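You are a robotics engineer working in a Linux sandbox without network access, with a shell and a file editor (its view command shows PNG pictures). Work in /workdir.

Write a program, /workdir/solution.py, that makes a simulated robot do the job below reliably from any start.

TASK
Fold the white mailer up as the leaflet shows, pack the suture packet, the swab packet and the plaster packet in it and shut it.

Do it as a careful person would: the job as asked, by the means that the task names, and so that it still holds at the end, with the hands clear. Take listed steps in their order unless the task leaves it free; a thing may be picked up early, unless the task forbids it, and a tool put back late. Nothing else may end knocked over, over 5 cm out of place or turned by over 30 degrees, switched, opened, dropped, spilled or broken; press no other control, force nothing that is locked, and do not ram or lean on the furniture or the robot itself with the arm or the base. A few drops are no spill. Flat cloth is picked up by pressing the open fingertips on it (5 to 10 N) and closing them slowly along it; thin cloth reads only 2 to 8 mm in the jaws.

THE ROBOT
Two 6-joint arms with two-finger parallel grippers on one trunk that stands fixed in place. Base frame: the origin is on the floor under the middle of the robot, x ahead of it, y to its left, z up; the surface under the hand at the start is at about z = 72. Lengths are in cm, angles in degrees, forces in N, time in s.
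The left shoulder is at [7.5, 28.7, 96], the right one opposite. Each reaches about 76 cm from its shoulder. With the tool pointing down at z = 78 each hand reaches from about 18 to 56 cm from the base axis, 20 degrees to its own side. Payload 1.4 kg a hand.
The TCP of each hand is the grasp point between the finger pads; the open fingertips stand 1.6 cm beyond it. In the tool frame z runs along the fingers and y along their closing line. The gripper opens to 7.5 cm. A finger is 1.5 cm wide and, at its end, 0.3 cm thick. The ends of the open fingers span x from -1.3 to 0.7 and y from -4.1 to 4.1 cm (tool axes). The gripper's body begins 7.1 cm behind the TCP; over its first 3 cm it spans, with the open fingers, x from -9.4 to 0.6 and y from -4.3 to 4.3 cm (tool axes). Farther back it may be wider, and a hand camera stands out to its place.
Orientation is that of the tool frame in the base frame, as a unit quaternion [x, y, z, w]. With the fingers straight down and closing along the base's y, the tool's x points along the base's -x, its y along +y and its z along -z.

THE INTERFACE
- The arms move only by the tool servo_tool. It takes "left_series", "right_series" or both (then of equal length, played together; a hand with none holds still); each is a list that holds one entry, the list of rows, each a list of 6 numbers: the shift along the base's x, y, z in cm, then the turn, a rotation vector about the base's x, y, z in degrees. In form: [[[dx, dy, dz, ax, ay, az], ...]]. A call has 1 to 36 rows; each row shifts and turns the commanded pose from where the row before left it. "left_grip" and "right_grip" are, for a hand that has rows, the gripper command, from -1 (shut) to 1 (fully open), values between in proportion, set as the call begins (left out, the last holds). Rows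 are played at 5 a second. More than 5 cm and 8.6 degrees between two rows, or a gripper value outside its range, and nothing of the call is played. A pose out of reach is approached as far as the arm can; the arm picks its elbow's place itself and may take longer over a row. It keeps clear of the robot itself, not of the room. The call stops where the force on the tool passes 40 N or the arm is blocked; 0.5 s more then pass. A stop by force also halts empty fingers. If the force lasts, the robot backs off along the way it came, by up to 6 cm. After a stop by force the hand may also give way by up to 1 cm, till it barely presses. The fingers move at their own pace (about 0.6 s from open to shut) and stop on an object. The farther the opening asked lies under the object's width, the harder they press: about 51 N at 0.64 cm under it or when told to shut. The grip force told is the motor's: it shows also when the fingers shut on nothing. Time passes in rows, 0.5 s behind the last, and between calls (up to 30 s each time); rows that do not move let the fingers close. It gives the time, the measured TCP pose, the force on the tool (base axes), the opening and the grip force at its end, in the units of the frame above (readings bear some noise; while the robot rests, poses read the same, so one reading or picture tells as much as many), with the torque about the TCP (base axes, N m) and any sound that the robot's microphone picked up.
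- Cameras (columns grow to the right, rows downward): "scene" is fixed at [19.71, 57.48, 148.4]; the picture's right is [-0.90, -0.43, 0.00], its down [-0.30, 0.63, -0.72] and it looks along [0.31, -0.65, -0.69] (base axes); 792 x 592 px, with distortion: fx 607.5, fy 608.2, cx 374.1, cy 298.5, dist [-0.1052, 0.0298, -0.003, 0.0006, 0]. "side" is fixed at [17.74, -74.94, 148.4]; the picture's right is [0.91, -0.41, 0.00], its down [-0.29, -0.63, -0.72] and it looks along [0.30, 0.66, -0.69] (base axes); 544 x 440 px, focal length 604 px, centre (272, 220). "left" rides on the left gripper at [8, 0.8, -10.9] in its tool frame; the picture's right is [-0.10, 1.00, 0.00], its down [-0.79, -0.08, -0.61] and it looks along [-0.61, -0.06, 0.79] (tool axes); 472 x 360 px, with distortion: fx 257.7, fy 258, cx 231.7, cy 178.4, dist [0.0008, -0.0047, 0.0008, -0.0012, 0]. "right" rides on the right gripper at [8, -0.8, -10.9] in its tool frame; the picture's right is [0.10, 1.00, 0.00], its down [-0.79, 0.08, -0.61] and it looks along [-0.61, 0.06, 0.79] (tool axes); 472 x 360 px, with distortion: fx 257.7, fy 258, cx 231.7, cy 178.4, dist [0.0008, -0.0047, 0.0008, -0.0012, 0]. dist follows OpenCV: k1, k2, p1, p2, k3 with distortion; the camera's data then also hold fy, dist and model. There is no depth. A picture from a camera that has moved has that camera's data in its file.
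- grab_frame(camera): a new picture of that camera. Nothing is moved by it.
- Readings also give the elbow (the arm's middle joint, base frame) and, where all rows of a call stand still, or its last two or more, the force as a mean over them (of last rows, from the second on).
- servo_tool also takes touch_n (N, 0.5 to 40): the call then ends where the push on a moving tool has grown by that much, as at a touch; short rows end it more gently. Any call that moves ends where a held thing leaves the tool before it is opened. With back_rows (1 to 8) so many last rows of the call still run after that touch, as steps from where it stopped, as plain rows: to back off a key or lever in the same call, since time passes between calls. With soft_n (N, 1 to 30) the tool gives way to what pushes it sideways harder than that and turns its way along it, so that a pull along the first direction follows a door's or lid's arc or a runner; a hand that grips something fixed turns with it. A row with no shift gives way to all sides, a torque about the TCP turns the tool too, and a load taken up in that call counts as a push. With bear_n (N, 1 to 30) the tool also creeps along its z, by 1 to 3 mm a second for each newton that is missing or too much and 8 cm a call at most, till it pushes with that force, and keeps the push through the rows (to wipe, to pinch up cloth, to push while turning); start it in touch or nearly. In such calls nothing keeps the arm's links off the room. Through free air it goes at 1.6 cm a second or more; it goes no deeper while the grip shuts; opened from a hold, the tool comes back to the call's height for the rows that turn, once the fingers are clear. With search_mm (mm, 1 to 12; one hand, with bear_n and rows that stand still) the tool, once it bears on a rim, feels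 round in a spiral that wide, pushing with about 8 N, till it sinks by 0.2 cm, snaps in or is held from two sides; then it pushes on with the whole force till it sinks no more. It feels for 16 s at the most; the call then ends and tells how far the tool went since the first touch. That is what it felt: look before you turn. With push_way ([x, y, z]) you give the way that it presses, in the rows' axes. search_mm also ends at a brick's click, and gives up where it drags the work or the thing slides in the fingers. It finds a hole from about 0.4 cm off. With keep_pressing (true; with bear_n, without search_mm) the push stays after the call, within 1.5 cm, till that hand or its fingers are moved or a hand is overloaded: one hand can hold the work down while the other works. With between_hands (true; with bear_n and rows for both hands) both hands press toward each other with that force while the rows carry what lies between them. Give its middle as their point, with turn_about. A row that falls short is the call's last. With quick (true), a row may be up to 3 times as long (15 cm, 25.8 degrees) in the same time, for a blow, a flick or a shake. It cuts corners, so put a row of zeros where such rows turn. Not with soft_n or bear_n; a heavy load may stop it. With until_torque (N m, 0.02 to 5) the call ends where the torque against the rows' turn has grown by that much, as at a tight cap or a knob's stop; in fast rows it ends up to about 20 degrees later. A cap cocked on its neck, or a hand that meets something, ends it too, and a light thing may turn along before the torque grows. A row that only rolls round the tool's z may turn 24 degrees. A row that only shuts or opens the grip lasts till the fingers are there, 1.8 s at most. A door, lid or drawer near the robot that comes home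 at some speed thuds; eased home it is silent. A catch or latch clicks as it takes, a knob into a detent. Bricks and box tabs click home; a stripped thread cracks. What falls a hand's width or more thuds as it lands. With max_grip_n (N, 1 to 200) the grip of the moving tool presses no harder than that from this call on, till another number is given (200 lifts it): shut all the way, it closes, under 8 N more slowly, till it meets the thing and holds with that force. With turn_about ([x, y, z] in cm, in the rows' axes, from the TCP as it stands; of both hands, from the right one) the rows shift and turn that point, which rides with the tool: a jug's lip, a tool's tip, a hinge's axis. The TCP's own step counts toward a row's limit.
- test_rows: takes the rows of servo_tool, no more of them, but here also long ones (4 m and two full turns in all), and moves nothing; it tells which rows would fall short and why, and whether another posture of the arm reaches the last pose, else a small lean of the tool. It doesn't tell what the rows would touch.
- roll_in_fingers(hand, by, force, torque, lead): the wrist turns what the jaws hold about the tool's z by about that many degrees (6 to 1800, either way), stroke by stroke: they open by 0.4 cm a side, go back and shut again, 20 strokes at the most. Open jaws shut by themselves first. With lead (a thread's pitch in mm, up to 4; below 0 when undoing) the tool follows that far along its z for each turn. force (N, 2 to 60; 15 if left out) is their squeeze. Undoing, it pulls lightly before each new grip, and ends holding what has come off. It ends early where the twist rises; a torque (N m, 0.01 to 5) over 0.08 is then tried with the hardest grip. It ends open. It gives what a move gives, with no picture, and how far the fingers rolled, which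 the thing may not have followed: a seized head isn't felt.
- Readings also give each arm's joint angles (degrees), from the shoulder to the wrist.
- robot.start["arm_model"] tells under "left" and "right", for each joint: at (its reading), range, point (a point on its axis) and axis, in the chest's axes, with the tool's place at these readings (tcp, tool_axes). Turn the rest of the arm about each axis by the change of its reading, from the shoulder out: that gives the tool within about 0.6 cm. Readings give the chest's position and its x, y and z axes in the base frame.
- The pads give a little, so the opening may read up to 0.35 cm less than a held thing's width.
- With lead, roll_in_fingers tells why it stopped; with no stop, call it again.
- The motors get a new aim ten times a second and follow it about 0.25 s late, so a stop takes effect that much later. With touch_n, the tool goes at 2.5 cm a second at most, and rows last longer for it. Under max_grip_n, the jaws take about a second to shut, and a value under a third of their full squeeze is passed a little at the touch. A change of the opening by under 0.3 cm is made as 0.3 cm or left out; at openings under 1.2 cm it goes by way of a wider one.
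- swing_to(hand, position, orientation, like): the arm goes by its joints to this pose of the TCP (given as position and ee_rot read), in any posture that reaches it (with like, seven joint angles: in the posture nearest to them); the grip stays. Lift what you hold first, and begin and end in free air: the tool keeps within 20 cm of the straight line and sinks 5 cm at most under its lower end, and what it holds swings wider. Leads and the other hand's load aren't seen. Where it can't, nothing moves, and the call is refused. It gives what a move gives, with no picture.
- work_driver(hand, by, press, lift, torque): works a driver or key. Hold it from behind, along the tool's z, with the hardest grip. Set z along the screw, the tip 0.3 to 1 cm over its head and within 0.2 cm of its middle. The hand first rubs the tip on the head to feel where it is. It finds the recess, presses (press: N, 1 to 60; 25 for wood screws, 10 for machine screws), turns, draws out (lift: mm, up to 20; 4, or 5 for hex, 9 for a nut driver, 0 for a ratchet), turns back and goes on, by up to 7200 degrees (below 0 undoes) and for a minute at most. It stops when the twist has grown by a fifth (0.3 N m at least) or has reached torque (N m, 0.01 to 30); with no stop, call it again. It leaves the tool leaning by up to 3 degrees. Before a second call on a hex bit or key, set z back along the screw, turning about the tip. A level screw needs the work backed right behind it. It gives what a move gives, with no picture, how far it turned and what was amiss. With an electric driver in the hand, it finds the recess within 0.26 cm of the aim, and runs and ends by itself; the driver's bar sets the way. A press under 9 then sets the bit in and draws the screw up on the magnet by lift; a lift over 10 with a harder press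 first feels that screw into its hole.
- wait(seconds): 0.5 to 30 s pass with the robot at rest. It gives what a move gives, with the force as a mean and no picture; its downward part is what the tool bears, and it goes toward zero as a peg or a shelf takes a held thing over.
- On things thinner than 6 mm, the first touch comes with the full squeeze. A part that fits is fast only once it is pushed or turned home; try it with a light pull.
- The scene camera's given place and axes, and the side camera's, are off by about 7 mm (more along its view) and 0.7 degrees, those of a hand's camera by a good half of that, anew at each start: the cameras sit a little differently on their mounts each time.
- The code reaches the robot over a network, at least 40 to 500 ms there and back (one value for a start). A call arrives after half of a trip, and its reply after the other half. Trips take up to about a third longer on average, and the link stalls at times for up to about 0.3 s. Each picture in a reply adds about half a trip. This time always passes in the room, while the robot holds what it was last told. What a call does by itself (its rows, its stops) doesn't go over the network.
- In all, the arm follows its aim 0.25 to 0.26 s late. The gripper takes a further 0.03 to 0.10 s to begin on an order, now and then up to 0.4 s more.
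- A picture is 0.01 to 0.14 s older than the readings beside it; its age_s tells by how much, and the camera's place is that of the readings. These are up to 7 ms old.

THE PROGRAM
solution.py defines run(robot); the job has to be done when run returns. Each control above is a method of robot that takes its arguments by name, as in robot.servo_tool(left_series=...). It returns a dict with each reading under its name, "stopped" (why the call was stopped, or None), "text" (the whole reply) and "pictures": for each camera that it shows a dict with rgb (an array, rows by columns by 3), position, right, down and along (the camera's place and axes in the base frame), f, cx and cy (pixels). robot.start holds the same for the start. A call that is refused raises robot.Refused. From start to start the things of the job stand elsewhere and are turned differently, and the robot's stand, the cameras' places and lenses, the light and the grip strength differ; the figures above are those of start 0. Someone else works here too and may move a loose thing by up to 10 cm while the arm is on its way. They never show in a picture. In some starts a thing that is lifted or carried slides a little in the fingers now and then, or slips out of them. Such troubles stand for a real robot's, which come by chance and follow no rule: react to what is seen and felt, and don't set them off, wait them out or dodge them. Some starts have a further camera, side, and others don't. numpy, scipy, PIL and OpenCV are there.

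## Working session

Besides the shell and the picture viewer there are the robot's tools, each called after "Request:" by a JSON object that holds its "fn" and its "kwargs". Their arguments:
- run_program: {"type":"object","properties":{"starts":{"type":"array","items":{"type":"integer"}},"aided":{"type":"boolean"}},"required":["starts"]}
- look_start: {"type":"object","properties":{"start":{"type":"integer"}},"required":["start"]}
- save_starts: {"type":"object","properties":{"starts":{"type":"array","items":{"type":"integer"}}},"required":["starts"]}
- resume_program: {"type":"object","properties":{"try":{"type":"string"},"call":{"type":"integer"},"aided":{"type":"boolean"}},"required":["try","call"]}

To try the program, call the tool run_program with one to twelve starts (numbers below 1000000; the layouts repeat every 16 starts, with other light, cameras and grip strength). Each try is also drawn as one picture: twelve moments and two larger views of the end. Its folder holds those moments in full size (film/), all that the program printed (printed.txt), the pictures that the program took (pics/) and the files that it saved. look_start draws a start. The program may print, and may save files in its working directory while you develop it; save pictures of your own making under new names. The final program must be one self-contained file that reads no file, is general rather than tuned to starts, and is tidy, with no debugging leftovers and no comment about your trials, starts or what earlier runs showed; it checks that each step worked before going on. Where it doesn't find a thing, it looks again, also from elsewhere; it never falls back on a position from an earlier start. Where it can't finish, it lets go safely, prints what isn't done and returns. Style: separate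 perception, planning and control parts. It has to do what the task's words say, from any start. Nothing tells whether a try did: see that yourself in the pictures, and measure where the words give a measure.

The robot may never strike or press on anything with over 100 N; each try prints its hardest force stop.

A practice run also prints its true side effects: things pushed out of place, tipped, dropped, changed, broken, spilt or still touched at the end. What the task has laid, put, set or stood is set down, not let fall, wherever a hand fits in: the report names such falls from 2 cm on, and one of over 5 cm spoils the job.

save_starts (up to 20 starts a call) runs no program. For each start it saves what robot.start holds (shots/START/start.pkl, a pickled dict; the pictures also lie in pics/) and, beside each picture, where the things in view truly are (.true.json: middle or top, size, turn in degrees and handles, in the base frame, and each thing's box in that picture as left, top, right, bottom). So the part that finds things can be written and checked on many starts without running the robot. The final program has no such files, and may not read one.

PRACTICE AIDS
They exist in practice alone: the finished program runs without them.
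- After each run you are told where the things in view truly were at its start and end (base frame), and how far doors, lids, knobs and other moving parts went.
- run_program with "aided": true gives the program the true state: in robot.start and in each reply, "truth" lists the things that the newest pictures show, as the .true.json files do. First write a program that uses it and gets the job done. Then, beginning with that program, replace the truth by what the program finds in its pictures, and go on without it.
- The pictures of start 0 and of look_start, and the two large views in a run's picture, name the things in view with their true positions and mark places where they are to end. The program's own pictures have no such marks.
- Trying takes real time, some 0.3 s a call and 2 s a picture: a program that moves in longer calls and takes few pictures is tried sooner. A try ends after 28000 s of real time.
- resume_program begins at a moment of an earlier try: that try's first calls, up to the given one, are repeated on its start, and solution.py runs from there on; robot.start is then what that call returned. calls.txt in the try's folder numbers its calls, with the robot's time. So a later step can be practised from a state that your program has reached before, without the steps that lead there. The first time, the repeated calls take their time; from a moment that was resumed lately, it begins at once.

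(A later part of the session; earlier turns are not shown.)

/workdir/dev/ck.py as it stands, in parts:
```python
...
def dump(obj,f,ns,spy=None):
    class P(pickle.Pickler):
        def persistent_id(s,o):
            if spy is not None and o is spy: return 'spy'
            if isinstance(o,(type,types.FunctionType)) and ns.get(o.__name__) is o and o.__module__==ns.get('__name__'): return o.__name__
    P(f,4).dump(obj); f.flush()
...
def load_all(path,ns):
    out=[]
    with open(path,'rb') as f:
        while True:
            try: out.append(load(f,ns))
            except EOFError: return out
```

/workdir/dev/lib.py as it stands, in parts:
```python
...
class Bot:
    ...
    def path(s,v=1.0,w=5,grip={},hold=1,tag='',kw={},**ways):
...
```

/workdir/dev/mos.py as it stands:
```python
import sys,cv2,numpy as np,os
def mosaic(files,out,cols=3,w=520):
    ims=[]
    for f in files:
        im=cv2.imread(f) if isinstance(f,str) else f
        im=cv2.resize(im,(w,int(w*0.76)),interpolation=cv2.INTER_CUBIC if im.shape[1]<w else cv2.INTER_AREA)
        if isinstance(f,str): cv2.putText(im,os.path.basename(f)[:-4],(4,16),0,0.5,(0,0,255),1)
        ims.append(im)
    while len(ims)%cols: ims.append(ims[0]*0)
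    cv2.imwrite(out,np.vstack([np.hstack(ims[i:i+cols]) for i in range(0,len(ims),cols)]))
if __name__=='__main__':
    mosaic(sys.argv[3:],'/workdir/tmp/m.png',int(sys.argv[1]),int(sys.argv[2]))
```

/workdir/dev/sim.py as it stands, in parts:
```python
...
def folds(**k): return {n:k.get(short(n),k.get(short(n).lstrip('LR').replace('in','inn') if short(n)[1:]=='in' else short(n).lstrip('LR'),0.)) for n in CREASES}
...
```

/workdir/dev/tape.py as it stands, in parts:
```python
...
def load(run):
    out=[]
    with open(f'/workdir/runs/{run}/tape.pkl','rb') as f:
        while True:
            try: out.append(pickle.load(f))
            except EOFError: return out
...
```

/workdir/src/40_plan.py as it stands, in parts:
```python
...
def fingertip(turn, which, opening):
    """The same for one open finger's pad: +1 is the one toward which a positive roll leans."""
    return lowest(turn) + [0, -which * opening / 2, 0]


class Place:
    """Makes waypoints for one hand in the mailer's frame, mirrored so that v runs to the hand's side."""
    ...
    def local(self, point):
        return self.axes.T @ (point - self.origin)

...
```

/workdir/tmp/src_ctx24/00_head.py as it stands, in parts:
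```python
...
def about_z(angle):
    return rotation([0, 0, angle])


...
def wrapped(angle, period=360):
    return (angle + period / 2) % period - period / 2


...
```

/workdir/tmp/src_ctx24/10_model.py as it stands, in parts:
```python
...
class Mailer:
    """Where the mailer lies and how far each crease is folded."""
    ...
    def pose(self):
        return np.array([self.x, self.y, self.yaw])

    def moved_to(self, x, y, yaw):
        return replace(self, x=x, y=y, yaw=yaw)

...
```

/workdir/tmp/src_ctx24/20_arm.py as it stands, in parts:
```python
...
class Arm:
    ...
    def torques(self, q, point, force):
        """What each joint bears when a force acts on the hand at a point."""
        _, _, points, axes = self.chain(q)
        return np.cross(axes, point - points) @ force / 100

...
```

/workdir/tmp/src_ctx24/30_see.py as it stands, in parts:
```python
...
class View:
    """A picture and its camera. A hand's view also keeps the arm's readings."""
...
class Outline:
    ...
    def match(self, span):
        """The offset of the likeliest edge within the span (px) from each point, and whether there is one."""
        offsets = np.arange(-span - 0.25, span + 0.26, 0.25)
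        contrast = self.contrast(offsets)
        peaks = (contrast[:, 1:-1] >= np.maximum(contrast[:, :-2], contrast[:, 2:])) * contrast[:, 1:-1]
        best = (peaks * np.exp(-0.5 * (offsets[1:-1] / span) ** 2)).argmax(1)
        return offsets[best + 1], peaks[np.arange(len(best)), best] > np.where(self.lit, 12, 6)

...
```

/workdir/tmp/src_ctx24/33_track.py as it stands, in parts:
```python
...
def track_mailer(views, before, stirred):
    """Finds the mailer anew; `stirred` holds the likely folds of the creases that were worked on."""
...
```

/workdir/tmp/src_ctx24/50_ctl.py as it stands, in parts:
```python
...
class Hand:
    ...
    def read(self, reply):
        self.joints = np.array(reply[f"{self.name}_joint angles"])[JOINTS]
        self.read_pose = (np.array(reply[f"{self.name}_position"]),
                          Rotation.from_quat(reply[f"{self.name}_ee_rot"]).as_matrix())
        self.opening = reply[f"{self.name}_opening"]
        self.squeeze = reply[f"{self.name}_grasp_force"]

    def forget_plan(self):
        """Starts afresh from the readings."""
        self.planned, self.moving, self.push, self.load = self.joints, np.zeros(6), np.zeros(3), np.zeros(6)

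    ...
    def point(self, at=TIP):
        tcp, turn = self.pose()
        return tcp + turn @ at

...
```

```bash
cd /workdir; head -c 1500 runs/075_start176/printed.txt; ls runs/075_start176/pics; python3 - <<'EOF'
import cv2,glob,numpy as np
fs=sorted(glob.glob('/workdir/runs/075_start176/pics/*.png'))
ims=[cv2.resize(cv2.imread(f),(760,570)) for f in fs[-4:]]
cv2.imwrite('/workdir/tmp/m.png',np.vstack([np.hstack(ims[:2]),np.hstack(ims[2:])]))
EOF
```

```text
{'stopped': None, 't': 1268.2, 'left_position': [40.72, -1.92, 83.01], 'left_ee_rot': [0.695, 0.628, -0.13, 0.325], 'left_wrist_force': [-1.1, 3.1, 12.8], 'left_ft_torque': [0.03, -0.17, 0.08], 'left_opening': 4.4, 'left_grasp_force': 3.1, 'left_joint angles': [39.9, 28.6, 0.0, 112.0, 2.3, 71.0, -49.5], 'left_elbow': [17.21, 20.59, 119.19], 'right_position': [43.73, -10.77, 77.6], 'right_ee_rot': [0.145, 0.889, 0.391, 0.189], 'right_wrist_force': [-3.6, -5.2, 20.1], 'right_ft_torque': [0.09, -0.06, 0.11], 'right_opening': 1.04, 'right_grasp_force': 51.1, 'right_joint angles': [11.3, 38.0, 0.0, 128.5, -28.7, 57.4, 42.7], 'right_elbow': [23.89, -26.41, 116.8], "left joints allow a turn about the tool's z of": [70.0, -170.0], 'chest position': [-0.04, 0.01, 95.97], 'chest axes': [[1.0, 0.0, 0.0006], [0.0, 1.0, 0.0], [-0.0006, 0.0, 1.0]], 'stops so far': 1}
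scene white mailer {'centre': [42.7, -0.3, 72.1], 'yaw': -91.0, 'tilt': 0}
scene suture packet {'centre': [44.6, -4.0, 73.1], 'yaw': 89.0, 'tilt': 0}
scene white mailer inside {'yaw': -91.0}
scene swab packet {'centre': [43.8, -5.3, 74.7], 'yaw': 89.0, 'tilt': 1}
scene plaster packet {'centre': [43.6, -4.6, 76.2], 'yaw': 89.0, 'tilt': 1}
scene white mailer right wall top {'centre': [42.5, -9.3, 78.4], 'now': 95.1}
scene white mailer tuck flap {'centre': [39.9, -0.2, 82.0], 'now': 130.7}
scene white mailer right lid wing {'centre': [42.2, -8.4, 79.8], 'now': 92.4}
scene white mailer lid {'centre': [43.8, -0.3, 81.7], 'now': 51.577_scene.json
577_scene.png
578_side.json
578_side.png
579_left.json
579_left.png
580_right.json
580_right.png
```

View /workdir/tmp/m.png

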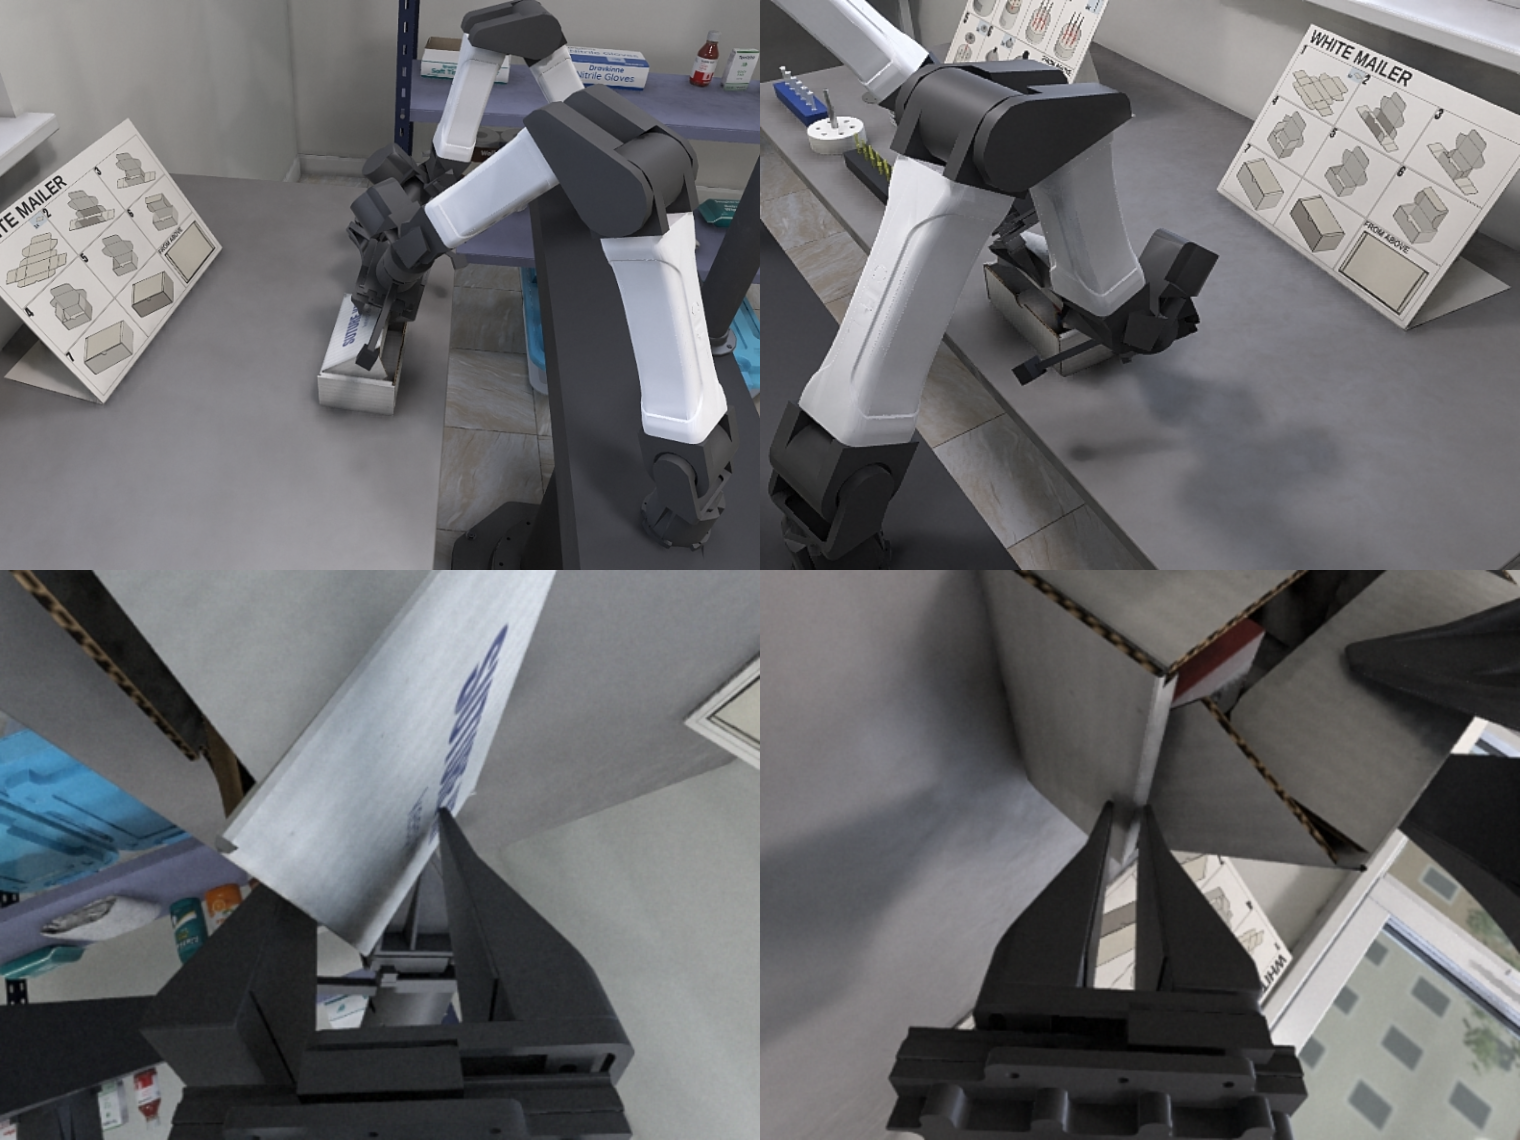

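```bash
cd /workdir; grep grab_frame runs/073_start176/calls.txt | awk '$1>400 && $1<540 {printf "%s(%s) ",$1,$2}'; echo; ls runs/073_start176/pics | grep png | awk -F_ '$1>400 && $1<560' | tr '\n' ' '; echo;  grep grab_frame runs/073_start183/calls.txt | awk '$1>400 && $1<590 {printf "%s(%s) ",$1,$2}'; echo; ls runs/073_start183/pics | grep png | awk -F_ '$1>400 && $1<600' | tr '\n' ' '; cat tmp/mos.py; tail -5 runs/075_start176/printed.txt | cut -c1-100
```

```text
403(1005.0) 406(1009.8) 407(1010.2) 424(1063.6) 425(1064.0) 441(1113.9) 442(1114.2) 464(1172.8) 465(1173.1) 500(1235.8) 501(1236.1) 534(1297.9) 535(1298.3) 
402_left.png 403_right.png 405_left.png 417_left.png 420_left.png 421_right.png 423_left.png 436_left.png 439_left.png 440_right.png 443_right.png 457_right.png 460_left.png 461_right.png 479_left.png 480_right.png 497_left.png 498_right.png 521_left.png 522_right.png 558_left.png 559_right.png 
407(969.7) 410(974.6) 411(974.9) 428(1026.6) 429(1026.8) 446(1078.4) 447(1078.6) 469(1135.5) 470(1135.7) 501(1190.9) 502(1191.1) 534(1247.8) 535(1248.0) 545(1280.8) 546(1281.0) 556(1306.5) 557(1306.8) 567(1339.5) 568(1339.7) 578(1372.2) 579(1372.4) 589(1405.6) 
401_right.png 403_left.png 406_left.png 407_right.png 409_left.png 411_left.png 424_left.png 427_left.png 428_right.png 430_left.png 442_left.png 446_left.png 447_right.png 449_right.png 461_right.png 464_left.png 465_right.png 483_left.png 484_right.png 502_left.png 503_right.png 526_left.png 527_right.png 559_left.png 560_right.png 593_left.png 594_right.png import sys,cv2,numpy as np,glob
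ims=[]
for a in sys.argv[2:]:
    if 'start' in a: run=a; continue
    f=glob.glob(f'/workdir/runs/{run}/pics/{int(a):03d}_*.png')[0]; im=cv2.resize(cv2.imread(f),(472,360)); cv2.putText(im,run[-3:]+' '+f.split('/')[-1][:-4],(4,18),0,.6,(0,0,255),2); ims.append(im)
k=int(sys.argv[1])
while len(ims)%k: ims.append(ims[0]*0)
cv2.imwrite('/workdir/tmp/m.png',np.vstack([np.hstack(ims[i:i+k]) for i in range(0,len(ims),k)]))
right white mailer left lid wing {'centre': [42.6, 7.8, 79.8], 'now': 92.6}
right white mailer back wall {'centre': [48.1, -0.4, 75.3], 'now': 91.2}
right white mailer left wall top {'centre': [42.9, 8.8, 78.5], 'now': 81.4}
right white mailer left inner wall {'centre': [42.9, 8.4, 75.5], 'now': 97.9}
right white mailer left outer wall {'centre': [42.9, 9.1, 75.3], 'now': 89.6}
```

```bash
cd /workdir; python3 tmp/mos.py 4 073_start176 460 461 479 480 497 498 521 522 073_start183 464 465 483 484 502 503 526 527
```

```text
(no output)
```

View /workdir/tmp/m.png

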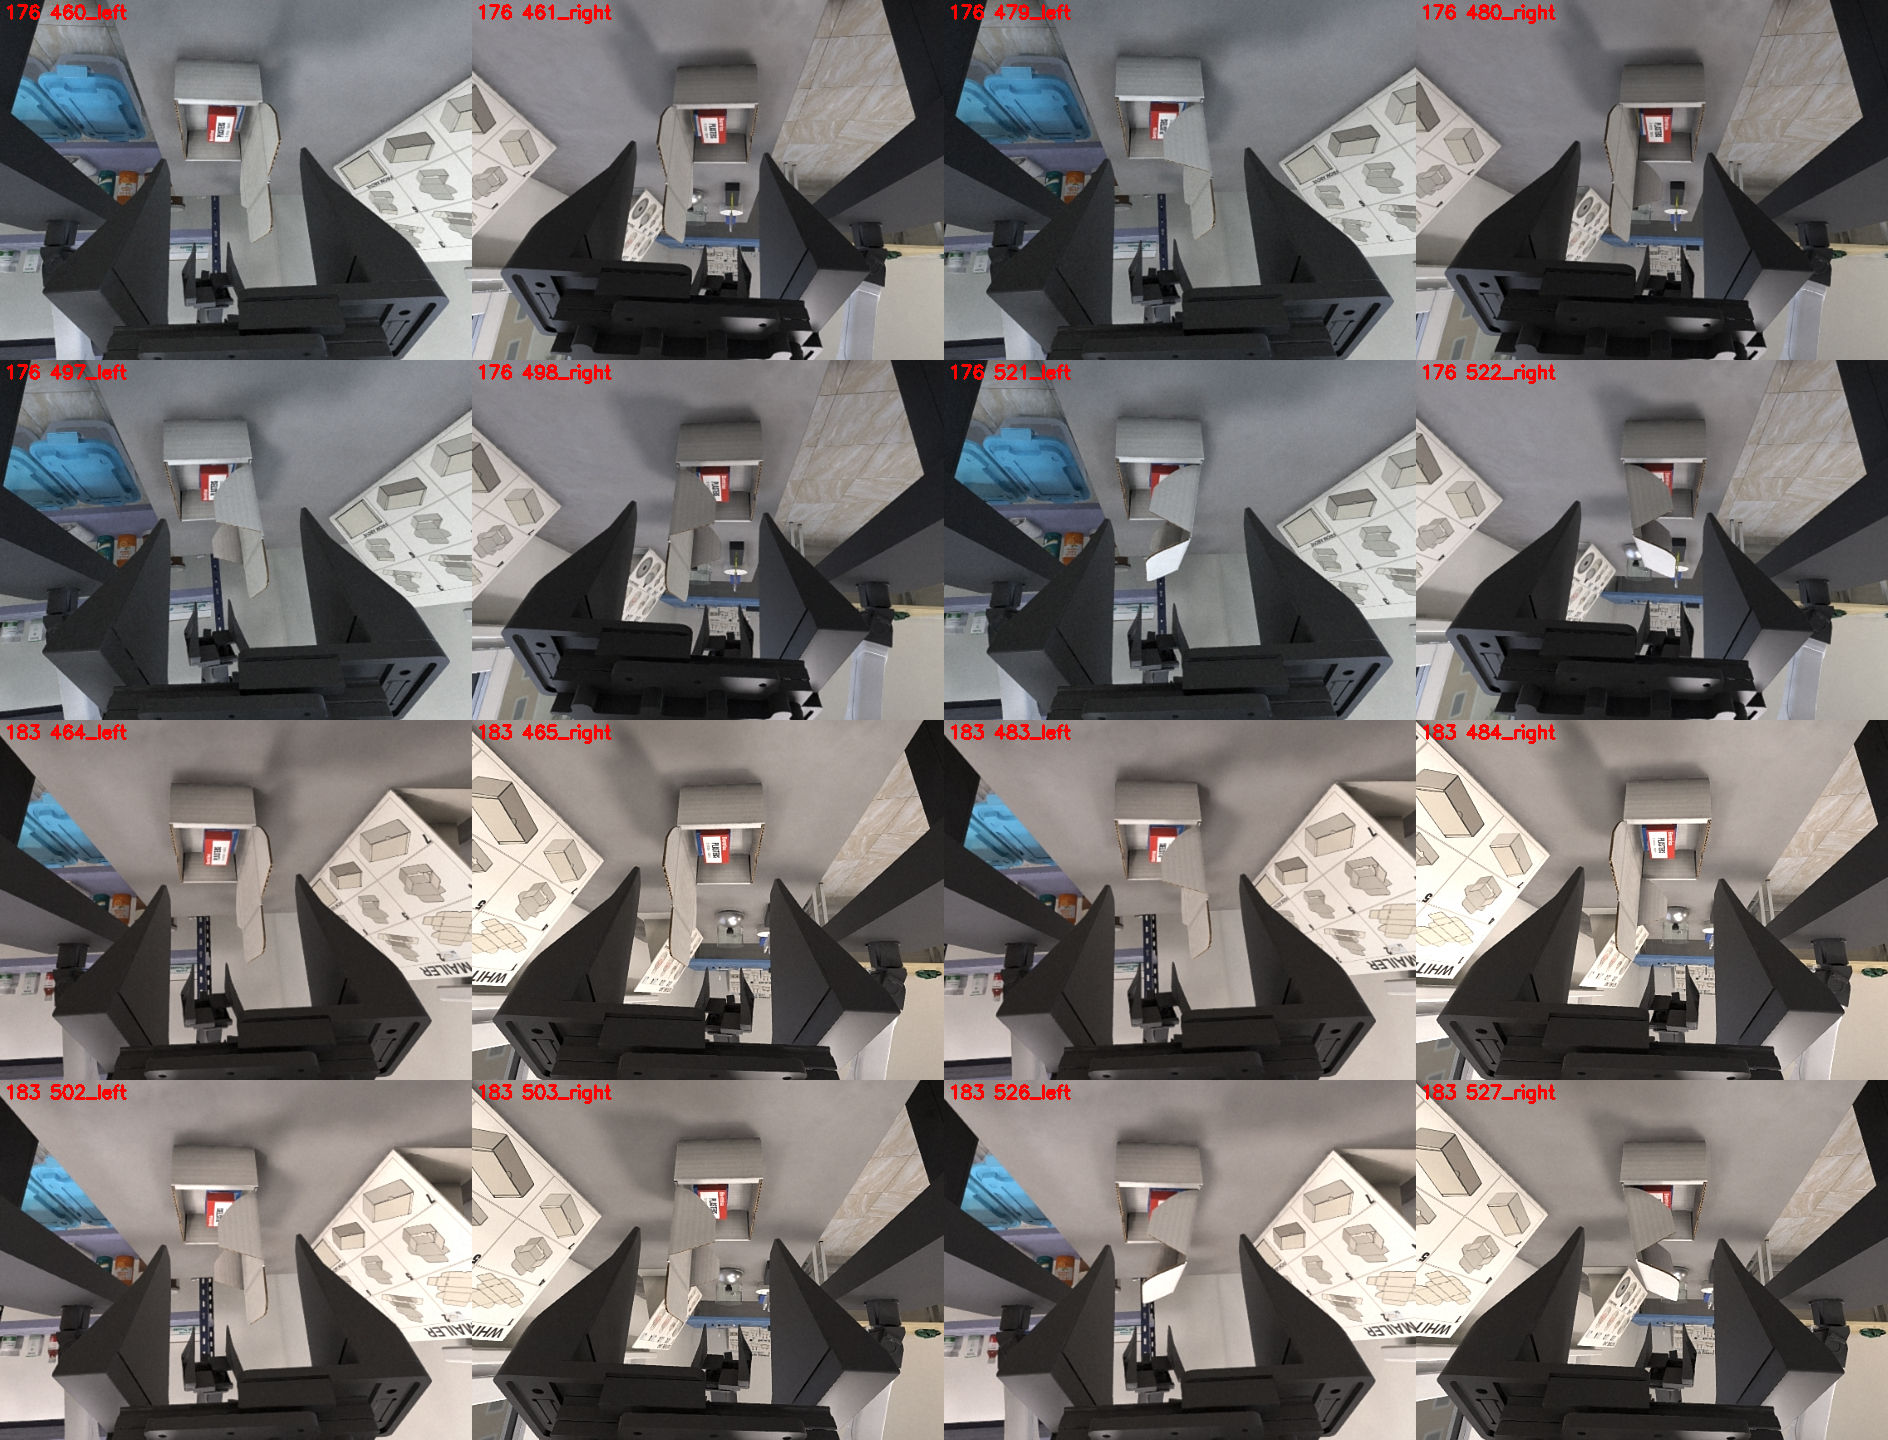

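```bash
cd /workdir; ls runs/074_start176/ck_* | tr '\n' ' '; grep -n "MARK" runs/074_start176/log.txt | tail -6; cat dev/ck.py; sed -n 1,200p src/20_arm.py; cat runs/073_start176/pics/521_left.json
```

```text
runs/074_start176/ck_0.pkl runs/074_start176/ck_107.pkl runs/074_start176/ck_130.pkl runs/074_start176/ck_151.pkl runs/074_start176/ck_162.pkl runs/074_start176/ck_189.pkl runs/074_start176/ck_220.pkl runs/074_start176/ck_241.pkl runs/074_start176/ck_306.pkl runs/074_start176/ck_361.pkl runs/074_start176/ck_379.pkl runs/074_start176/ck_397.pkl runs/074_start176/ck_417.pkl runs/074_start176/ck_435.pkl runs/074_start176/ck_453.pkl runs/074_start176/ck_471.pkl runs/074_start176/ck_522.pkl runs/074_start176/ck_54.pkl runs/074_start176/ck_65.pkl runs/074_start176/ck_79.pkl runs/074_start176/ck_93.pkl 469:417 MARK packing the plaster packet
489:435 MARK shutting the lid
490:435 MARK folding a wing in
510:453 MARK folding a wing in
530:471 MARK folding the tuck flap
584:522 MARK end
"""checkpoints: pickles whose classes are looked up by name in a given namespace"""
import pickle,types
def dump(obj,f,ns,spy=None):
    class P(pickle.Pickler):
        def persistent_id(s,o):
            if spy is not None and o is spy: return 'spy'
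            if isinstance(o,(type,types.FunctionType)) and ns.get(o.__name__) is o and o.__module__==ns.get('__name__'): return o.__name__
    P(f,4).dump(obj); f.flush()
def load(f,ns,spy=None):
    class U(pickle.Unpickler):
        def persistent_load(s,n): return spy if n=='spy' else ns[n]
    return U(f).load()
def load_all(path,ns):
    out=[]
    with open(path,'rb') as f:
        while True:
            try: out.append(load(f,ns))
            except EOFError: return out
# ======================================================================================
# The arms: kinematics, and how the true pose differs from the one that is read
# ======================================================================================

JOINTS = [0, 1, 3, 4, 5, 6]                                     # of the seven that are listed
STIFFNESS = np.array([75, 80, 72, 13, 11, 9.0])                 # N m per rad
FRICTION_LAG = np.array([0.35, 1.16, 0.85, 0.77, 0.68, 0.7])    # reading behind the command
BACKLASH = np.array([0.17, 0.08, 0.03, 0.04, 0.11, 0.09])       # link behind the reading
SAG = np.array([0, 0.02, 0, 0.3, 1.3, 0.4])                     # reading off the command, deg per N m
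FLEX = np.array([0, 0.04, -0.03, 0.5, 1.15, 0])                 # link off the reading, deg per N m
COMPLIANCE = np.degrees(1 / STIFFNESS) + FLEX                   # link off the command, deg per N m of a push
# Spread of what calibration finds: joint zeros, camera mount (shift, turn), arm foot (shift, turn).
CALIBRATION_SPREAD = np.repeat([0.8, 2.5, 0.3, 0.35, 1.2, 0.8], 3)
# Sections of a finger, from its end up: z, least and greatest x, and thickness, in the tool frame.
FINGER = ((1.6, -0.85, 0.25, 0.24), (0, -2.2, 0.3, 0.6), (-2.7, -4.5, 0.45, 1.5), (-5.2, -9.2, 0.6, 2.35),
          (-7.1, -9.4, 0.6, 2.35))
HAND_CORNERS = np.array([(x, y, z) for x, y, z in ((9, 1.5, -10), (9.5, 1.5, -13), (-9.4, 6, -6), (0.6, 6, -6))
                         for y in (-y, y)])
# Least and greatest corners of boxes round the hand's camera, the gripper's body and the wrist.
HAND_BOXES = np.array([[(0, -2.2, -14), (-9.4, -6, -12), (-7.5, -3, -26)],
                       [(10.5, 2.2, -10), (0.6, 6, -5), (-1.5, 3, -12)]])
BEAM_CORNER = 16, 87    # x and z of its upper front edge


def hand_shapes(opening):
    """Convex pieces of the fingers and the gripper's body, in the tool frame."""
    pieces = [[(x, way * (opening / 2 + y), z) for z, *xs, thickness in pair for x in xs for y in (0, thickness)]
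              for way in (1, -1) for pair in zip(FINGER, FINGER[1:])]
    return np.array([*pieces, [(x, y, z) for x in (-9.4, 0.6) for y in (-4.3, 4.3) for z in (-7.1, -10)]])


class Arm:
    def __init__(self, start, side):
        model = start["arm_model"][SIDE_NAME[side]]
        chest, axes = np.array(start["chest position"]), np.array(start["chest axes"])
        self.home = np.array(model["at"])[JOINTS]
        self.limits = np.array(model["range"], float)[JOINTS].T
        self.limits[0, 2] = 20      # the elbow stays short of where the arm is stretched
        self.points = np.array(model["point"])[JOINTS] @ axes + chest
        self.axes = unit(np.array(model["axis"])[JOINTS] @ axes)
        self.tcp = np.array(model["tcp"]) @ axes + chest
        self.tool = Rotation.from_matrix((np.array(model["tool_axes"]) @ axes).T).as_matrix()
        self.errors = np.zeros(len(CALIBRATION_SPREAD))

    def chain(self, q):
        """TCP, tool axes, and a point and the direction of each joint's axis."""
        turn, shift, points, axes = np.eye(3), np.zeros(3), [], []
        for point, axis, angle in zip(self.points, self.axes, q - self.home):
            points.append(turn @ point + shift)
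            axes.append(turn @ axis)
            turn = turn @ rotation(axis * angle)
            shift = points[-1] - turn @ point
        return turn @ self.tcp + shift, turn @ self.tool, np.array(points), np.array(axes)

    def pose(self, q):
        return self.chain(q)[:2]

    def solve(self, point, turn, q, at, limits):
        """Joint angles near q that bring the hand's point `at` to a pose; None if it is out of reach.

        Where a joint is at the end of its range, the hand may lean a little off the wanted turn.
        """
        low, high = limits + [[2], [-2]]
        for lever in (15, 1.5):
            for _ in range(25):
                tcp, tool, points, axes = self.chain(q)
                reached, twist = tcp + tool @ at, rotvec_of(turn @ tool.T)
                error = np.r_[point - reached, lever * np.radians(twist)]
                if np.linalg.norm(error) < 0.01:
                    return q
                jacobian = np.vstack([np.cross(axes, reached - points).T, lever * axes.T])
                for _ in range(2):
                    step = np.degrees(jacobian.T @ np.linalg.solve(jacobian @ jacobian.T + 0.3 * np.eye(6), error))
                    jacobian[:, (q <= low) & (step < 0) | (q >= high) & (step > 0)] = 0
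                q = np.clip(q + step * min(1, 25 / (np.abs(step).max() + 1e-9)), low, high)
                if np.abs(step).max() < 0.003:
                    break
        return q if np.linalg.norm(point - reached) < 0.2 and np.linalg.norm(twist) < 12 else None

    def torques(self, q, point, force):
        """What each joint bears when a force acts on the hand at a point."""
        _, _, points, axes = self.chain(q)
        return np.cross(axes, point - points) @ force / 100

    def weight_torques(self, q):
        tcp, tool, points, axes = self.chain(q)
        masses = ((1, 1.0, (points[1] + points[2]) / 2), (2, 1.1, (points[2] + points[3]) / 2),
                  (3, 0.5, 0.8 * points[3] + 0.2 * tcp), (5, 0.8, tcp + tool @ [-3, 0, -12]))
        return sum(np.cross(axes, middle - points)[:, 2] * (np.arange(6) <= link) * -0.0981 * mass
                   for link, mass, middle in masses)

    def joint_errors(self, q, moving):
        return self.errors[:6] + FLEX * self.weight_torques(q) - BACKLASH * moving

    def true_pose(self, q, moving):
        """Where the TCP truly is at these readings; `moving` tells each joint's last direction."""
        tcp, tool = self.pose(q + self.joint_errors(q, moving))
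        foot, tilt = self.points[0], rotation(self.errors[15:])
        return foot + self.errors[12:15] + tilt @ (tcp - foot), tilt @ tool

    def readings_for(self, point, turn, q, at):
        """Readings near q at which the hand's point `at` truly has this pose, backlash aside."""
        foot, tilt = self.points[0], rotation(self.errors[15:])
        errors = self.joint_errors(q, 0)
        found = self.solve(foot + tilt.T @ (point - foot - self.errors[12:15]), tilt.T @ turn, q + errors, at,
                           self.limits + errors)
        return None if found is None else found - errors

    def shortfall(self, goal, spare=1.2):
        """By how much the hand has to lean off a waypoint to get there with some reach to spare; inf if it can't."""
        point = goal.point + spare * unit(goal.point - self.points[1])
        q = self.solve(point, goal.turn, self.home, goal.at, self.limits + [[4], [-4]])
        return np.inf if q is None or self.near_trunk(q) else np.linalg.norm(rotvec_of(goal.turn @ self.pose(q)[1].T))

    def has_room_to_press(self, goal):
        """A hard push takes the command well beyond the hand, both outward and toward the trunk."""
        nearer = replace(goal, point=goal.point - [2.5, 0, 0])
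        return self.shortfall(goal, 3.5) < self.shortfall(goal) + 1 and np.isfinite(self.shortfall(nearer))

    def reaches(self, *waypoints, slack=1):
        return all(self.shortfall(goal) < slack for goal in waypoints)

    def near_trunk(self, q):
        """How far the hand is too near to the beam that carries the arms."""
        tcp, tool = self.pose(q)
        x, _, z = (tcp + HAND_CORNERS @ tool.T).T
        return max(np.minimum(BEAM_CORNER[0] - x, BEAM_CORNER[1] - z).max() + 3, 0)

    def clear_of_trunk(self, q):
        tcp, tool = self.pose(q)
        found = self.solve(tcp + [self.near_trunk(q), 0, 0], tool, q, np.zeros(3), self.limits)
        return q if found is None else found

    def true_camera(self, view):
        """Place and axes (rows) of the hand's camera when it took this view."""
        tcp, tool = view.read_pose
        true_tcp, true_tool = self.true_pose(view.joints, view.moving)
        offset = tool.T @ (view.read_position - tcp) + self.errors[6:9]
        return true_tcp + true_tool @ offset, view.read_axes @ tool @ (true_tool @ rotation(self.errors[9:12])).T

    def calibrate(self, sightings):
        """Fits the arm's errors to (view, found camera place, found axes, covariance) of several views."""
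        for _ in range(4):
            normal, right = np.diag(CALIBRATION_SPREAD ** -2), -self.errors / CALIBRATION_SPREAD ** 2
            misfits = []
            for view, position, axes, covariance in sightings:
                expected, expected_axes = self.true_camera(view)
                misfit = np.r_[position - expected, rotvec_of(axes.T @ expected_axes)]
                _, tool, points, joint_axes = self.chain(view.joints)
                by_joints = np.vstack([np.radians(np.cross(joint_axes, expected - points).T), joint_axes.T])
                by_foot = np.eye(6)
                by_foot[:3, 3:] = -np.radians(cross_matrix(expected - points[0]))
                jacobian = np.hstack([by_joints, np.kron(np.eye(2), tool), by_foot])
                weight = np.linalg.inv(covariance + 0.1 ** 2 * by_joints @ by_joints.T + 0.03 ** 2 * np.eye(6))
                misfits.append(np.sqrt(misfit @ weight @ misfit / 6))
                if self.errors.any():
                    weight = weight / (1 + (misfits[-1] / 3) ** 2)
                normal += jacobian.T @ weight @ jacobian
                right += jacobian.T @ weight @ misfit
            self.errors = self.errors + np.linalg.solve(normal, right)
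        return np.array(misfits)


{"position": [40.51, 37.26, 99.4], "right": [0.9916, 0.1028, 0.0789], "down": [-0.0426, -0.3165, 0.9476], "along": [0.1225, -0.943, -0.3094], "f": 257.7, "cx": 231.7, "cy": 178.4, "fy": 258.0, "dist": [0.0008, -0.0047, 0.0008, -0.0012, 0], "model": "radial", "age_s": 0.014}
```

```bash
cd /workdir; for r in runs/07[124]_start*; do grep -B3 "swing<pin_side_wall" $r/log.txt | grep SEEN | tail -1 | cut -c1-120 | sed "s|^|${r: -3} |"; done; sed -n 1,110p src/40_plan.py
```

```text
152 500 SEEN 2v 1.2s 0.88/732 d -0.01 0.35 0.5  
153 463 SEEN 2v 1.2s 0.83/715 d -0.00 -0.10 -0.4  
154 492 SEEN 2v 1.0s 0.87/701 d -0.11 0.06 0.7  
155 498 SEEN 2v 0.9s 0.81/724 d -0.03 0.01 0.5  
156 505 SEEN 2v 1.0s 0.86/702 d -0.23 0.06 -0.6  
157 735 SEEN 2v 1.0s 0.87/681 d 0.05 -0.20 -1.1  
158 483 SEEN 2v 0.9s 0.86/714 d -0.03 0.03 -0.3  
159 473 SEEN 2v 0.8s 0.82/686 d 0.00 -0.05 -0.1  
160 465 SEEN 2v 1.0s 0.84/667 d -0.11 0.02 0.0  
161 516 SEEN 2v 0.9s 0.86/722 d -0.02 0.07 0.5  
162 458 SEEN 2v 1.0s 0.86/719 d -0.06 0.16 0.0  
163 445 SEEN 2v 1.0s 0.88/713 d -0.09 -0.12 -0.2  
164 556 SEEN 2v 0.9s 0.88/713 d -0.10 -0.11 0.0  
165 620 SEEN 2v 1.1s 0.86/720 d -0.10 -0.11 0.0  
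166 471 SEEN 2v 0.9s 0.88/691 d 0.05 0.01 -1.1  
167 477 SEEN 2v 1.0s 0.82/694 d -0.06 -0.07 -0.4  
168 518 SEEN 2v 1.0s 0.88/671 d 0.05 -0.16 0.5  
169 480 SEEN 2v 1.0s 0.85/702 d -0.00 0.00 -0.3  
170 528 SEEN 2v 1.0s 0.87/717 d -0.04 0.18 0.5  
171 467 SEEN 2v 0.9s 0.85/684 d 0.03 -0.03 0.2  
172 663 SEEN 2v 1.0s 0.89/686 d -0.21 0.02 -0.2  
173 570 SEEN 2v 1.1s 0.83/722 d -0.06 -0.06 -0.8  
174 497 SEEN 2v 0.9s 0.86/668 d -0.03 0.08 0.4  
175 492 SEEN 2v 1.0s 0.86/658 d -0.03 -0.14 -0.7  
176 495 SEEN 2v 0.8s 0.87/724 d -0.21 -0.05 0.8  
181 450 SEEN 2v 0.7s 0.89/635 d -0.02 -0.17 0.1  
183 477 SEEN 2v 0.8s 0.84/724 d 0.07 -0.15 -0.7  
# ======================================================================================
# Planning: waypoints in the mailer's frame
# ======================================================================================

OPEN = 7.5
DOWN = np.array([0, 0, -1.0])
TIP = np.array([-0.3, 0, 1.6])      # the end of the shut fingers in the tool frame
PADS = np.array([-0.5, 0, 0.8])     # where they hold a packet
MIDDLE = np.array([5, 0, CARD])     # of the flat blank
LEAST_X = 42                        # of the box, once the wrists need room in front of the trunk
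SLOW, STEADY, FAST = 0.4, 1.0, 3.0  # cm a row


@dataclass
class Waypoint:
    side: int
    point: np.ndarray
    turn: np.ndarray
    push: np.ndarray    # the force that the hand is to exert there
    at: np.ndarray      # the point of the hand that is meant, in the tool frame
    pace: float


def raised(goal, height):
    return replace(goal, point=goal.point + [0, 0, height])


def backed(goal, distance):
    """The waypoint moved back along the fingers."""
    return replace(goal, point=goal.point - distance * goal.turn[:, 2])


def posture(camera, pitch=0.0, roll=0.0):
    """Tool axes of a hand that points down, with its camera toward the azimuth `camera`.

    It leans toward its camera by `pitch`, and toward the azimuth camera + 90 by `roll`.
    """
    return about_z(camera) @ rotation([-roll, 0, 0]) @ rotation([0, pitch, 0]) @ np.diag([1.0, -1, -1])


def lowest(turn):
    """The point of the shut fingers' end that meets a level surface first."""
    return TIP + [np.clip(-3 * turn[2, 0], -0.5, 0.5), 0, 0]


def fingertip(turn, which, opening):
    """The same for one open finger's pad: +1 is the one toward which a positive roll leans."""
    return lowest(turn) + [0, -which * opening / 2, 0]


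class Place:
    """Makes waypoints for one hand in the mailer's frame, mirrored so that v runs to the hand's side."""

    def __init__(self, mailer, side):
        self.mailer, self.side, self.origin = mailer, side, mailer.origin
        self.mirror = np.diag([1.0, side, 1.0])
        self.axes = about_z(mailer.yaw) @ self.mirror

    def __call__(self, point, turn, pace=STEADY, push=(0, 0, 0), at=TIP):
        return Waypoint(self.side, self.origin + self.axes @ point, self.axes @ turn @ self.mirror,
                        self.axes @ push, self.mirror @ at, pace)

    def local(self, point):
        return self.axes.T @ (point - self.origin)

    def behind(self, name, spot, gap, folds):
        """The point `gap` off a panel's outer face, at a spot of the flat blank, if it were folded so."""
        turn, shift = self.mailer.with_folds(folds).panel_frames()[name]
        return self.local(turn @ self.mirror @ [*spot, -gap] + shift)

    def sweep(self, name, keys, pace=STEADY):
        """Waypoints behind a panel as it folds, through keys (fold, u, v, gap, posture)."""
        way = []
        for (*first, first_turn), (*last, last_turn) in zip(keys, keys[1:]):
            for share in steps(0, 1, 8 / max(abs(last[0] - first[0]), 8))[bool(way):]:
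                fold, u, v, gap = first + share * (np.array(last) - first)
                turn = rotation(share * rotvec_of(last_turn @ first_turn.T)) @ first_turn
                point = self.behind(name, (u, v), gap, {name: fold})
                way.append(self(np.maximum(point, [-np.inf, -np.inf, 1.2]), turn, pace))
        return way


def parked(side):
    return Place(Mailer(0, 0, 0), side)((30, 33, 24), posture(170), FAST)


def out_of_the_way(side):
    """Leaves the whole work place to the other arm."""
    return Place(Mailer(0, 0, 0), side)((29, 42, 24), posture(170), FAST)


def standby(at):
    """Clear of the mailer however it is folded, with the hand's camera on it."""
    if at.mailer.folds[part(at.side, "outer wall")] > 70:
        return at((0, 23, 21), posture(100, 33), FAST)
    return at((-3, 21, 18), posture(100, 20), FAST)


def second_look(mailer, side):
    return Place(mailer, side)((-7, 22, 25), posture(120, 22), FAST)


def table_looks(side):
    """Poses from which a hand's camera sees its half of the table."""
    at = Place(Mailer(0, 0, 0), side)
    return [at((40, 39, 22), posture(185)), at((29, 22, 24), posture(200, -8)), parked(side)]


def facing_robot(mailer, most=0):
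    """The mailer as if it were turned about its middle to within so many degrees of straight."""
```

```bash
cd /workdir; sed -n 1,60p src/30_see.py; cat tmp/r3.py | head -40; for r in runs/07[124]_start*; do python3 - $r <<'EOF'
import sys,re
st={};last=None
for l in open(sys.argv[1]+'/log.txt'):
    if re.match(r'\d+ t\d+',l):
        st.update({k:int(v) for k,v in re.findall(r'(\w+)=(-?\d+)',l)})
        if 'swing<lower_lid' in l: print(sys.argv[1][-3:],st['back'],st['lid'],st['tuck'],end=' | '); break
EOF
done
```

```text
# ======================================================================================
# Perception: cameras, and the mailer's edges in their pictures
# ======================================================================================

class View:
    """A picture and its camera. A hand's view also keeps the arm's readings."""

    def __init__(self, picture):
        self.rgb = np.asarray(picture["rgb"])
        self.lens = np.array([[picture["f"], 0, picture["cx"]],
                              [0, picture.get("fy", picture["f"]), picture["cy"]], [0, 0, 1]])
        self.distortion = np.array(picture.get("dist", np.zeros(5)), float)
        self.position = self.read_position = np.array(picture["position"], float)
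        self.axes = self.read_axes = unit([picture["right"], picture["down"], picture["along"]])
        self.read_pose = self.joints = self.moving = None
        self.grey = cv2.GaussianBlur(self.rgb.astype(np.float32).mean(2), (0, 0), 0.6)
        dark = cv2.GaussianBlur(self.grey, (0, 0), 2.5) < 0.3 * np.percentile(self.grey, 97)
        self.blocked = cv2.dilate(np.uint8(dark), np.ones((7, 7)))      # where the robot is in the way
        self.hidden = np.zeros_like(self.blocked)                       # ... for certain

    def hide(self, shapes):
        """Marks the pixels behind these convex shapes."""
        for pixels in self.project(shapes):
            cv2.fillConvexPoly(self.hidden, cv2.convexHull(np.int32(pixels)), 1)
        self.hidden = cv2.dilate(self.hidden, np.ones((13, 13)))
        self.blocked |= self.hidden

    def project(self, points):
        local = (points - self.position) @ self.axes.T
        x, y = np.moveaxis(local[..., :2] / np.maximum(local[..., 2:], 0.5), -1, 0)
        k1, k2, p1, p2, _ = self.distortion
        r2 = np.minimum(x * x + y * y, 2)
        scale = 1 + k1 * r2 + k2 * r2 * r2
        bent = np.stack([x * scale + 2 * p1 * x * y + p2 * (r2 + 2 * x * x),
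                         y * scale + 2 * p2 * x * y + p1 * (r2 + 2 * y * y)], -1)
        return bent * np.diag(self.lens)[:2] + self.lens[:2, 2]

    def rays(self, pixels):
        flat = cv2.undistortPoints(np.array(pixels, float).reshape(-1, 1, 2), self.lens, self.distortion)[:, 0]
        return np.c_[flat, np.ones(len(flat))] @ self.axes

    def onto_level(self, pixels, z):
        rays = self.rays(pixels)
        return self.position + rays * (z - self.position[2]) / rays[:, 2:]

    def shows(self, pixels, margin=3):
        return ((pixels >= margin) & (pixels < np.array(self.grey.shape[::-1]) - 1 - margin)).all(-1)

    def move(self, change):
        self.position, self.axes = self.position + change[:3], self.axes @ rotation(change[3:]).T


def sampled(image, pixels, order=1):
    return map_coordinates(image, [pixels[..., 1], pixels[..., 0]], order=order, mode="nearest")


EDGE_SPACING = 0.45


def edge_samples():
"kinematic dry run of the whole flow on the layouts; perception replaced by the truth"
import sys; sys.path.insert(0,'/workdir/dev')
from kinbot import *
from top import *
import load
ideal(); import os; SY=float(os.environ.get("SY",0))
def dry(n,whole=False,T=None):
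    T=T or truth(n); m=T['white mailer']; M=Mailer(*m['centre'][:2],wrapped(m['yaw']+90)); bot=KinBot(n); job=Job(bot); crew=job.crew
    W={p.name:replace(p,x=T[p.name]['centre'][0],y=T[p.name]['centre'][1],yaw=wrapped(T[p.name]['yaw'],180)) for p in PACKETS}; W0=dict(W); log=[]
    st=start(n); fixed=[View(st['pictures'][c]) for c in crew.fixed_cameras]
    for v in fixed: aim_roughly(v,M,3.2); fit_edges([v],M,(8,5,3,3),camera=(1,1))
    crew.look=lambda c:None
    def bearings():
        bot.label='cal'; crew.swing(*map(parked,SIDES))
        for side in SIDES: job.look_from(*calibration_looks(M,side),parked(side))
        job.mailer=M; job.look_over_table(); job.bare=bare_table(fixed,M); edge=[30.5,26.5,26.5,26,21,21,30.5,23,21,30.5,25,35.7,30,26,20.5,28.5][n%16]; job.bare&=MAP_X>edge+1; job.station=np.array([np.clip(edge+6.4,36,43),SY,0])
    def over():
        for side in SIDES: job.look_from(*table_looks(side))
        job.packets={k:W[k] for k in job.packets}
    def survey(*s): job.mailer=refolded(job.mailer.with_folds(job.stirred),{}); job.stirred={}
    job.get_bearings=bearings; job.look_over_table=over; job.survey=survey; job.check_hold=lambda *a:0
    load.find_packet=lambda v,p:(W[p.name],.1); load.shows_inside=lambda *a:True
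    def wrap(name,after=None):
        f=getattr(job,name)
        def g(*a):
            bot.label=name; r=f(*a)
            if after: after(r,*a)
            return r
        setattr(job,name,g)
    def raked(r,side,p): W[p.name]=r; log.append('rake '+p.name[:3])
    def aside(r,name,_): W[name]=job.packets[name]; log.append(f'{name[:3]}->{W[name].x:.0f},{W[name].y:.0f}')
    wrap('rake',raked); wrap('move_aside',aside); wrap('drag',lambda r,s,sh:log.append(f'drag{s}')); wrap('pack'); wrap('slide',lambda r,w,a:log.append(f'slide{w[0].side}>{a.yaw:.0f}')); wrap('pinch_fold',lambda r,p,now:log.append(f'pin{p.side},{p.crease[1]},{p.camera},{p.pitch[1]}') if p.crease[0]<0 and now<5 else 0)
    wrap('reach_for',lambda r,name:log.append(f'p{r[1]}'))
    for k in 'crease_inner_wall raise_front_wall raise_back_wall fold_ears lock_side_wall fold_wing fold_tuck_flap lower_lid press_lid_home'.split(): wrap(k)
    ch=job.crew.grip
    def grip(side,op,*a,**k): bot.hold[SIDE_NAME[side]]=.3; return ch(side,op,*a,**k)
    crew.grip=grip; bot.hold=dict(left=.3,right=.3)
    try:
        if whole: job.do()
        else:
152 91 17 53 | 153 91 11 56 | 154 91 14 56 | 155 91 12 57 | 156 91 14 57 | 157 91 13 57 | 158 91 13 57 | 159 91 14 56 | 160 91 14 54 | 161 91 14 56 | 162 91 12 57 | 163 91 14 56 | 164 91 14 56 | 165 91 14 57 | 166 91 14 56 | 167 91 16 54 | 168 91 13 56 | 169 91 12 55 | 170 91 14 54 | 171 91 15 55 | 172 91 14 58 | 173 91 13 57 | 174 91 15 56 | 175 91 16 54 | 176 91 12 55 | 181 91 12 59 | 183 91 14 55 | 
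```

```bash
cd /workdir; cat dev/load.py | head -20; cat > tmp/z1.py <<'EOF'
import sys; sys.path.insert(0,'/workdir/dev')
import load, ck, json, copy, pickle
from load import *
np.set_printoptions(precision=2,suppress=True,linewidth=200)
ns=vars(load)
for n,pics in ((176,((497,498),(521,522),(558,559))),(183,((502,503),(526,527),(559,560)))):
    V=ck.load_all(f'/workdir/runs/074_start{n}/views.pkl',ns)
    V=[v for v in V if v[1] in SIDES and v[7]=='_checked_survey' or v[7]=='survey']
    ref=V[-4:-2]
    M=ref[0][4]
    for pair in pics:
        views=[]
        for k,r in zip(pair,ref):
            name=SIDE_NAME[r[1]]; w=r[2]
            p=json.load(open(f'/workdir/runs/073_start{n}/pics/{k}_{name}.json')); p['rgb']=cv2.imread(f'/workdir/runs/073_start{n}/pics/{k}_{name}.png')[...,::-1]
            v=View(p); R=w.axes.T@w.read_axes
            v.position=w.position+R@(v.read_position-w.read_position); v.axes=v.read_axes@R.T
            v.hidden=np.unpackbits(w.hidden).reshape(v.grey.shape); v.blocked|=v.hidden
            views.append(v)
        if pair==pics[0]: M=M.moved_to(42.5,0,0)
        fit=track_mailer(views,M,{LID:5 if pair==pics[0] else 15,TUCK:5 if pair==pics[0] else 54}); M=fit.mailer
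        print(n,pair,M.pose,fit.share,{k:round(M.folds[k]) for k in (BACK,LID,TUCK,'left lid wing','right lid wing')})
        if pair==pics[1]: pickle.dump((M.pose,M.folds),open(f'/workdir/tmp/m{n}.pkl','wb'))
    job,truth,start,_=ck.load(open(f'/workdir/runs/074_start{n}/ck_0.pkl','rb'),ns)
    import glob
    last=max(int(f.split('ck_')[1][:-4]) for f in glob.glob(f'/workdir/runs/074_start{n}/ck_*'))
    job,truth,start,_=ck.load(open(f'/workdir/runs/074_start{n}/ck_{last}.pkl','rb'),ns)
    if n==176:
        s=pickle.load(open('/workdir/runs/075_start176/start.pkl','rb'))
        a,b=job.frame; T=Mailer(42.7,-.3,-1); T=T.moved_to(*(b.origin+about_z(b.yaw-a.yaw)@(T.origin-a.origin))[:2],wrapped(T.yaw+b.yaw-a.yaw)); print('true in frame',T.pose)
        for side,h in job.crew.hands.items():
            h.read(s); h.forget_plan(); P=Place(T,side)
            if side==RIGHT: h.load=h.arm.torques(h.joints,h.point(),np.array([0,1,-16.]))
            for which in (1,-1): print(h.name,which,P.local(h.point(fingertip(h.pose()[1],which,h.opening)*[1,side,1])))
            print(P.axes.T@h.pose()[1])
EOF
python3 tmp/z1.py
```

```text
"""exec the src parts into one namespace for offline tests"""
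import glob,sys
sys.path.insert(0,'/workdir/dev')
for _f in sorted(glob.glob('/workdir/src/[0-9]*.py')): exec(compile(open(_f).read(),_f,'exec'),globals())
np.set_printoptions(precision=2,suppress=True,linewidth=200)
def overlay(view,mailer,span=3,k=2):
    im=cv2.resize(view.rgb[:,:,::-1],None,fx=k,fy=k,interpolation=cv2.INTER_CUBIC); o=Outline(view,mailer); off,f=o.match(span)
    for p,a,b in zip(o.pixels,off,f): cv2.circle(im,tuple(np.int32(((p+.5)*k-.5)*16)),20,(0,200,0) if b and abs(a)<1.3 else (0,0,255),-1,16,4)
    return im
176 (497, 498) [42.4   0.06 -0.46] 0.8068965517241379 {'back wall': 89, 'lid': -1, 'tuck flap': 1, 'left lid wing': 91, 'right lid wing': 94}
176 (521, 522) [42.66  0.6  -0.48] 0.8651685393258427 {'back wall': 90, 'lid': 12, 'tuck flap': 56, 'left lid wing': 93, 'right lid wing': 96}
176 (558, 559) [43.05 -0.78 -1.32] 0.8887343532684284 {'back wall': 88, 'lid': 14, 'tuck flap': 56, 'left lid wing': 94, 'right lid wing': 97}
true in frame [43.37 -0.33 -1.72]
left 1 [-3.55 -1.88  8.  ]
left -1 [ 0.67 -1.81  9.23]
[[ 0.15  0.96  0.24]
 [ 0.82  0.02 -0.57]
 [-0.56  0.28 -0.78]]
right 1 [0.83 8.68 6.57]
right -1 [0.85 9.34 5.77]
[[-0.89 -0.03  0.46]
 [-0.34 -0.63 -0.69]
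 [-0.31  0.77 -0.55]]
183 (502, 503) [41.44  0.11 -2.88] 0.8078484438430311 {'back wall': 90, 'lid': -1, 'tuck flap': 2, 'left lid wing': 94, 'right lid wing': 93}
183 (526, 527) [41.75  0.67 -3.37] 0.8421052631578947 {'back wall': 90, 'lid': 14, 'tuck flap': 54, 'left lid wing': 94, 'right lid wing': 94}
183 (559, 560) [42.04 -1.29 -2.9 ] 0.8688981868898187 {'back wall': 89, 'lid': 16, 'tuck flap': 54, 'left lid wing': 94, 'right lid wing': 96}
```

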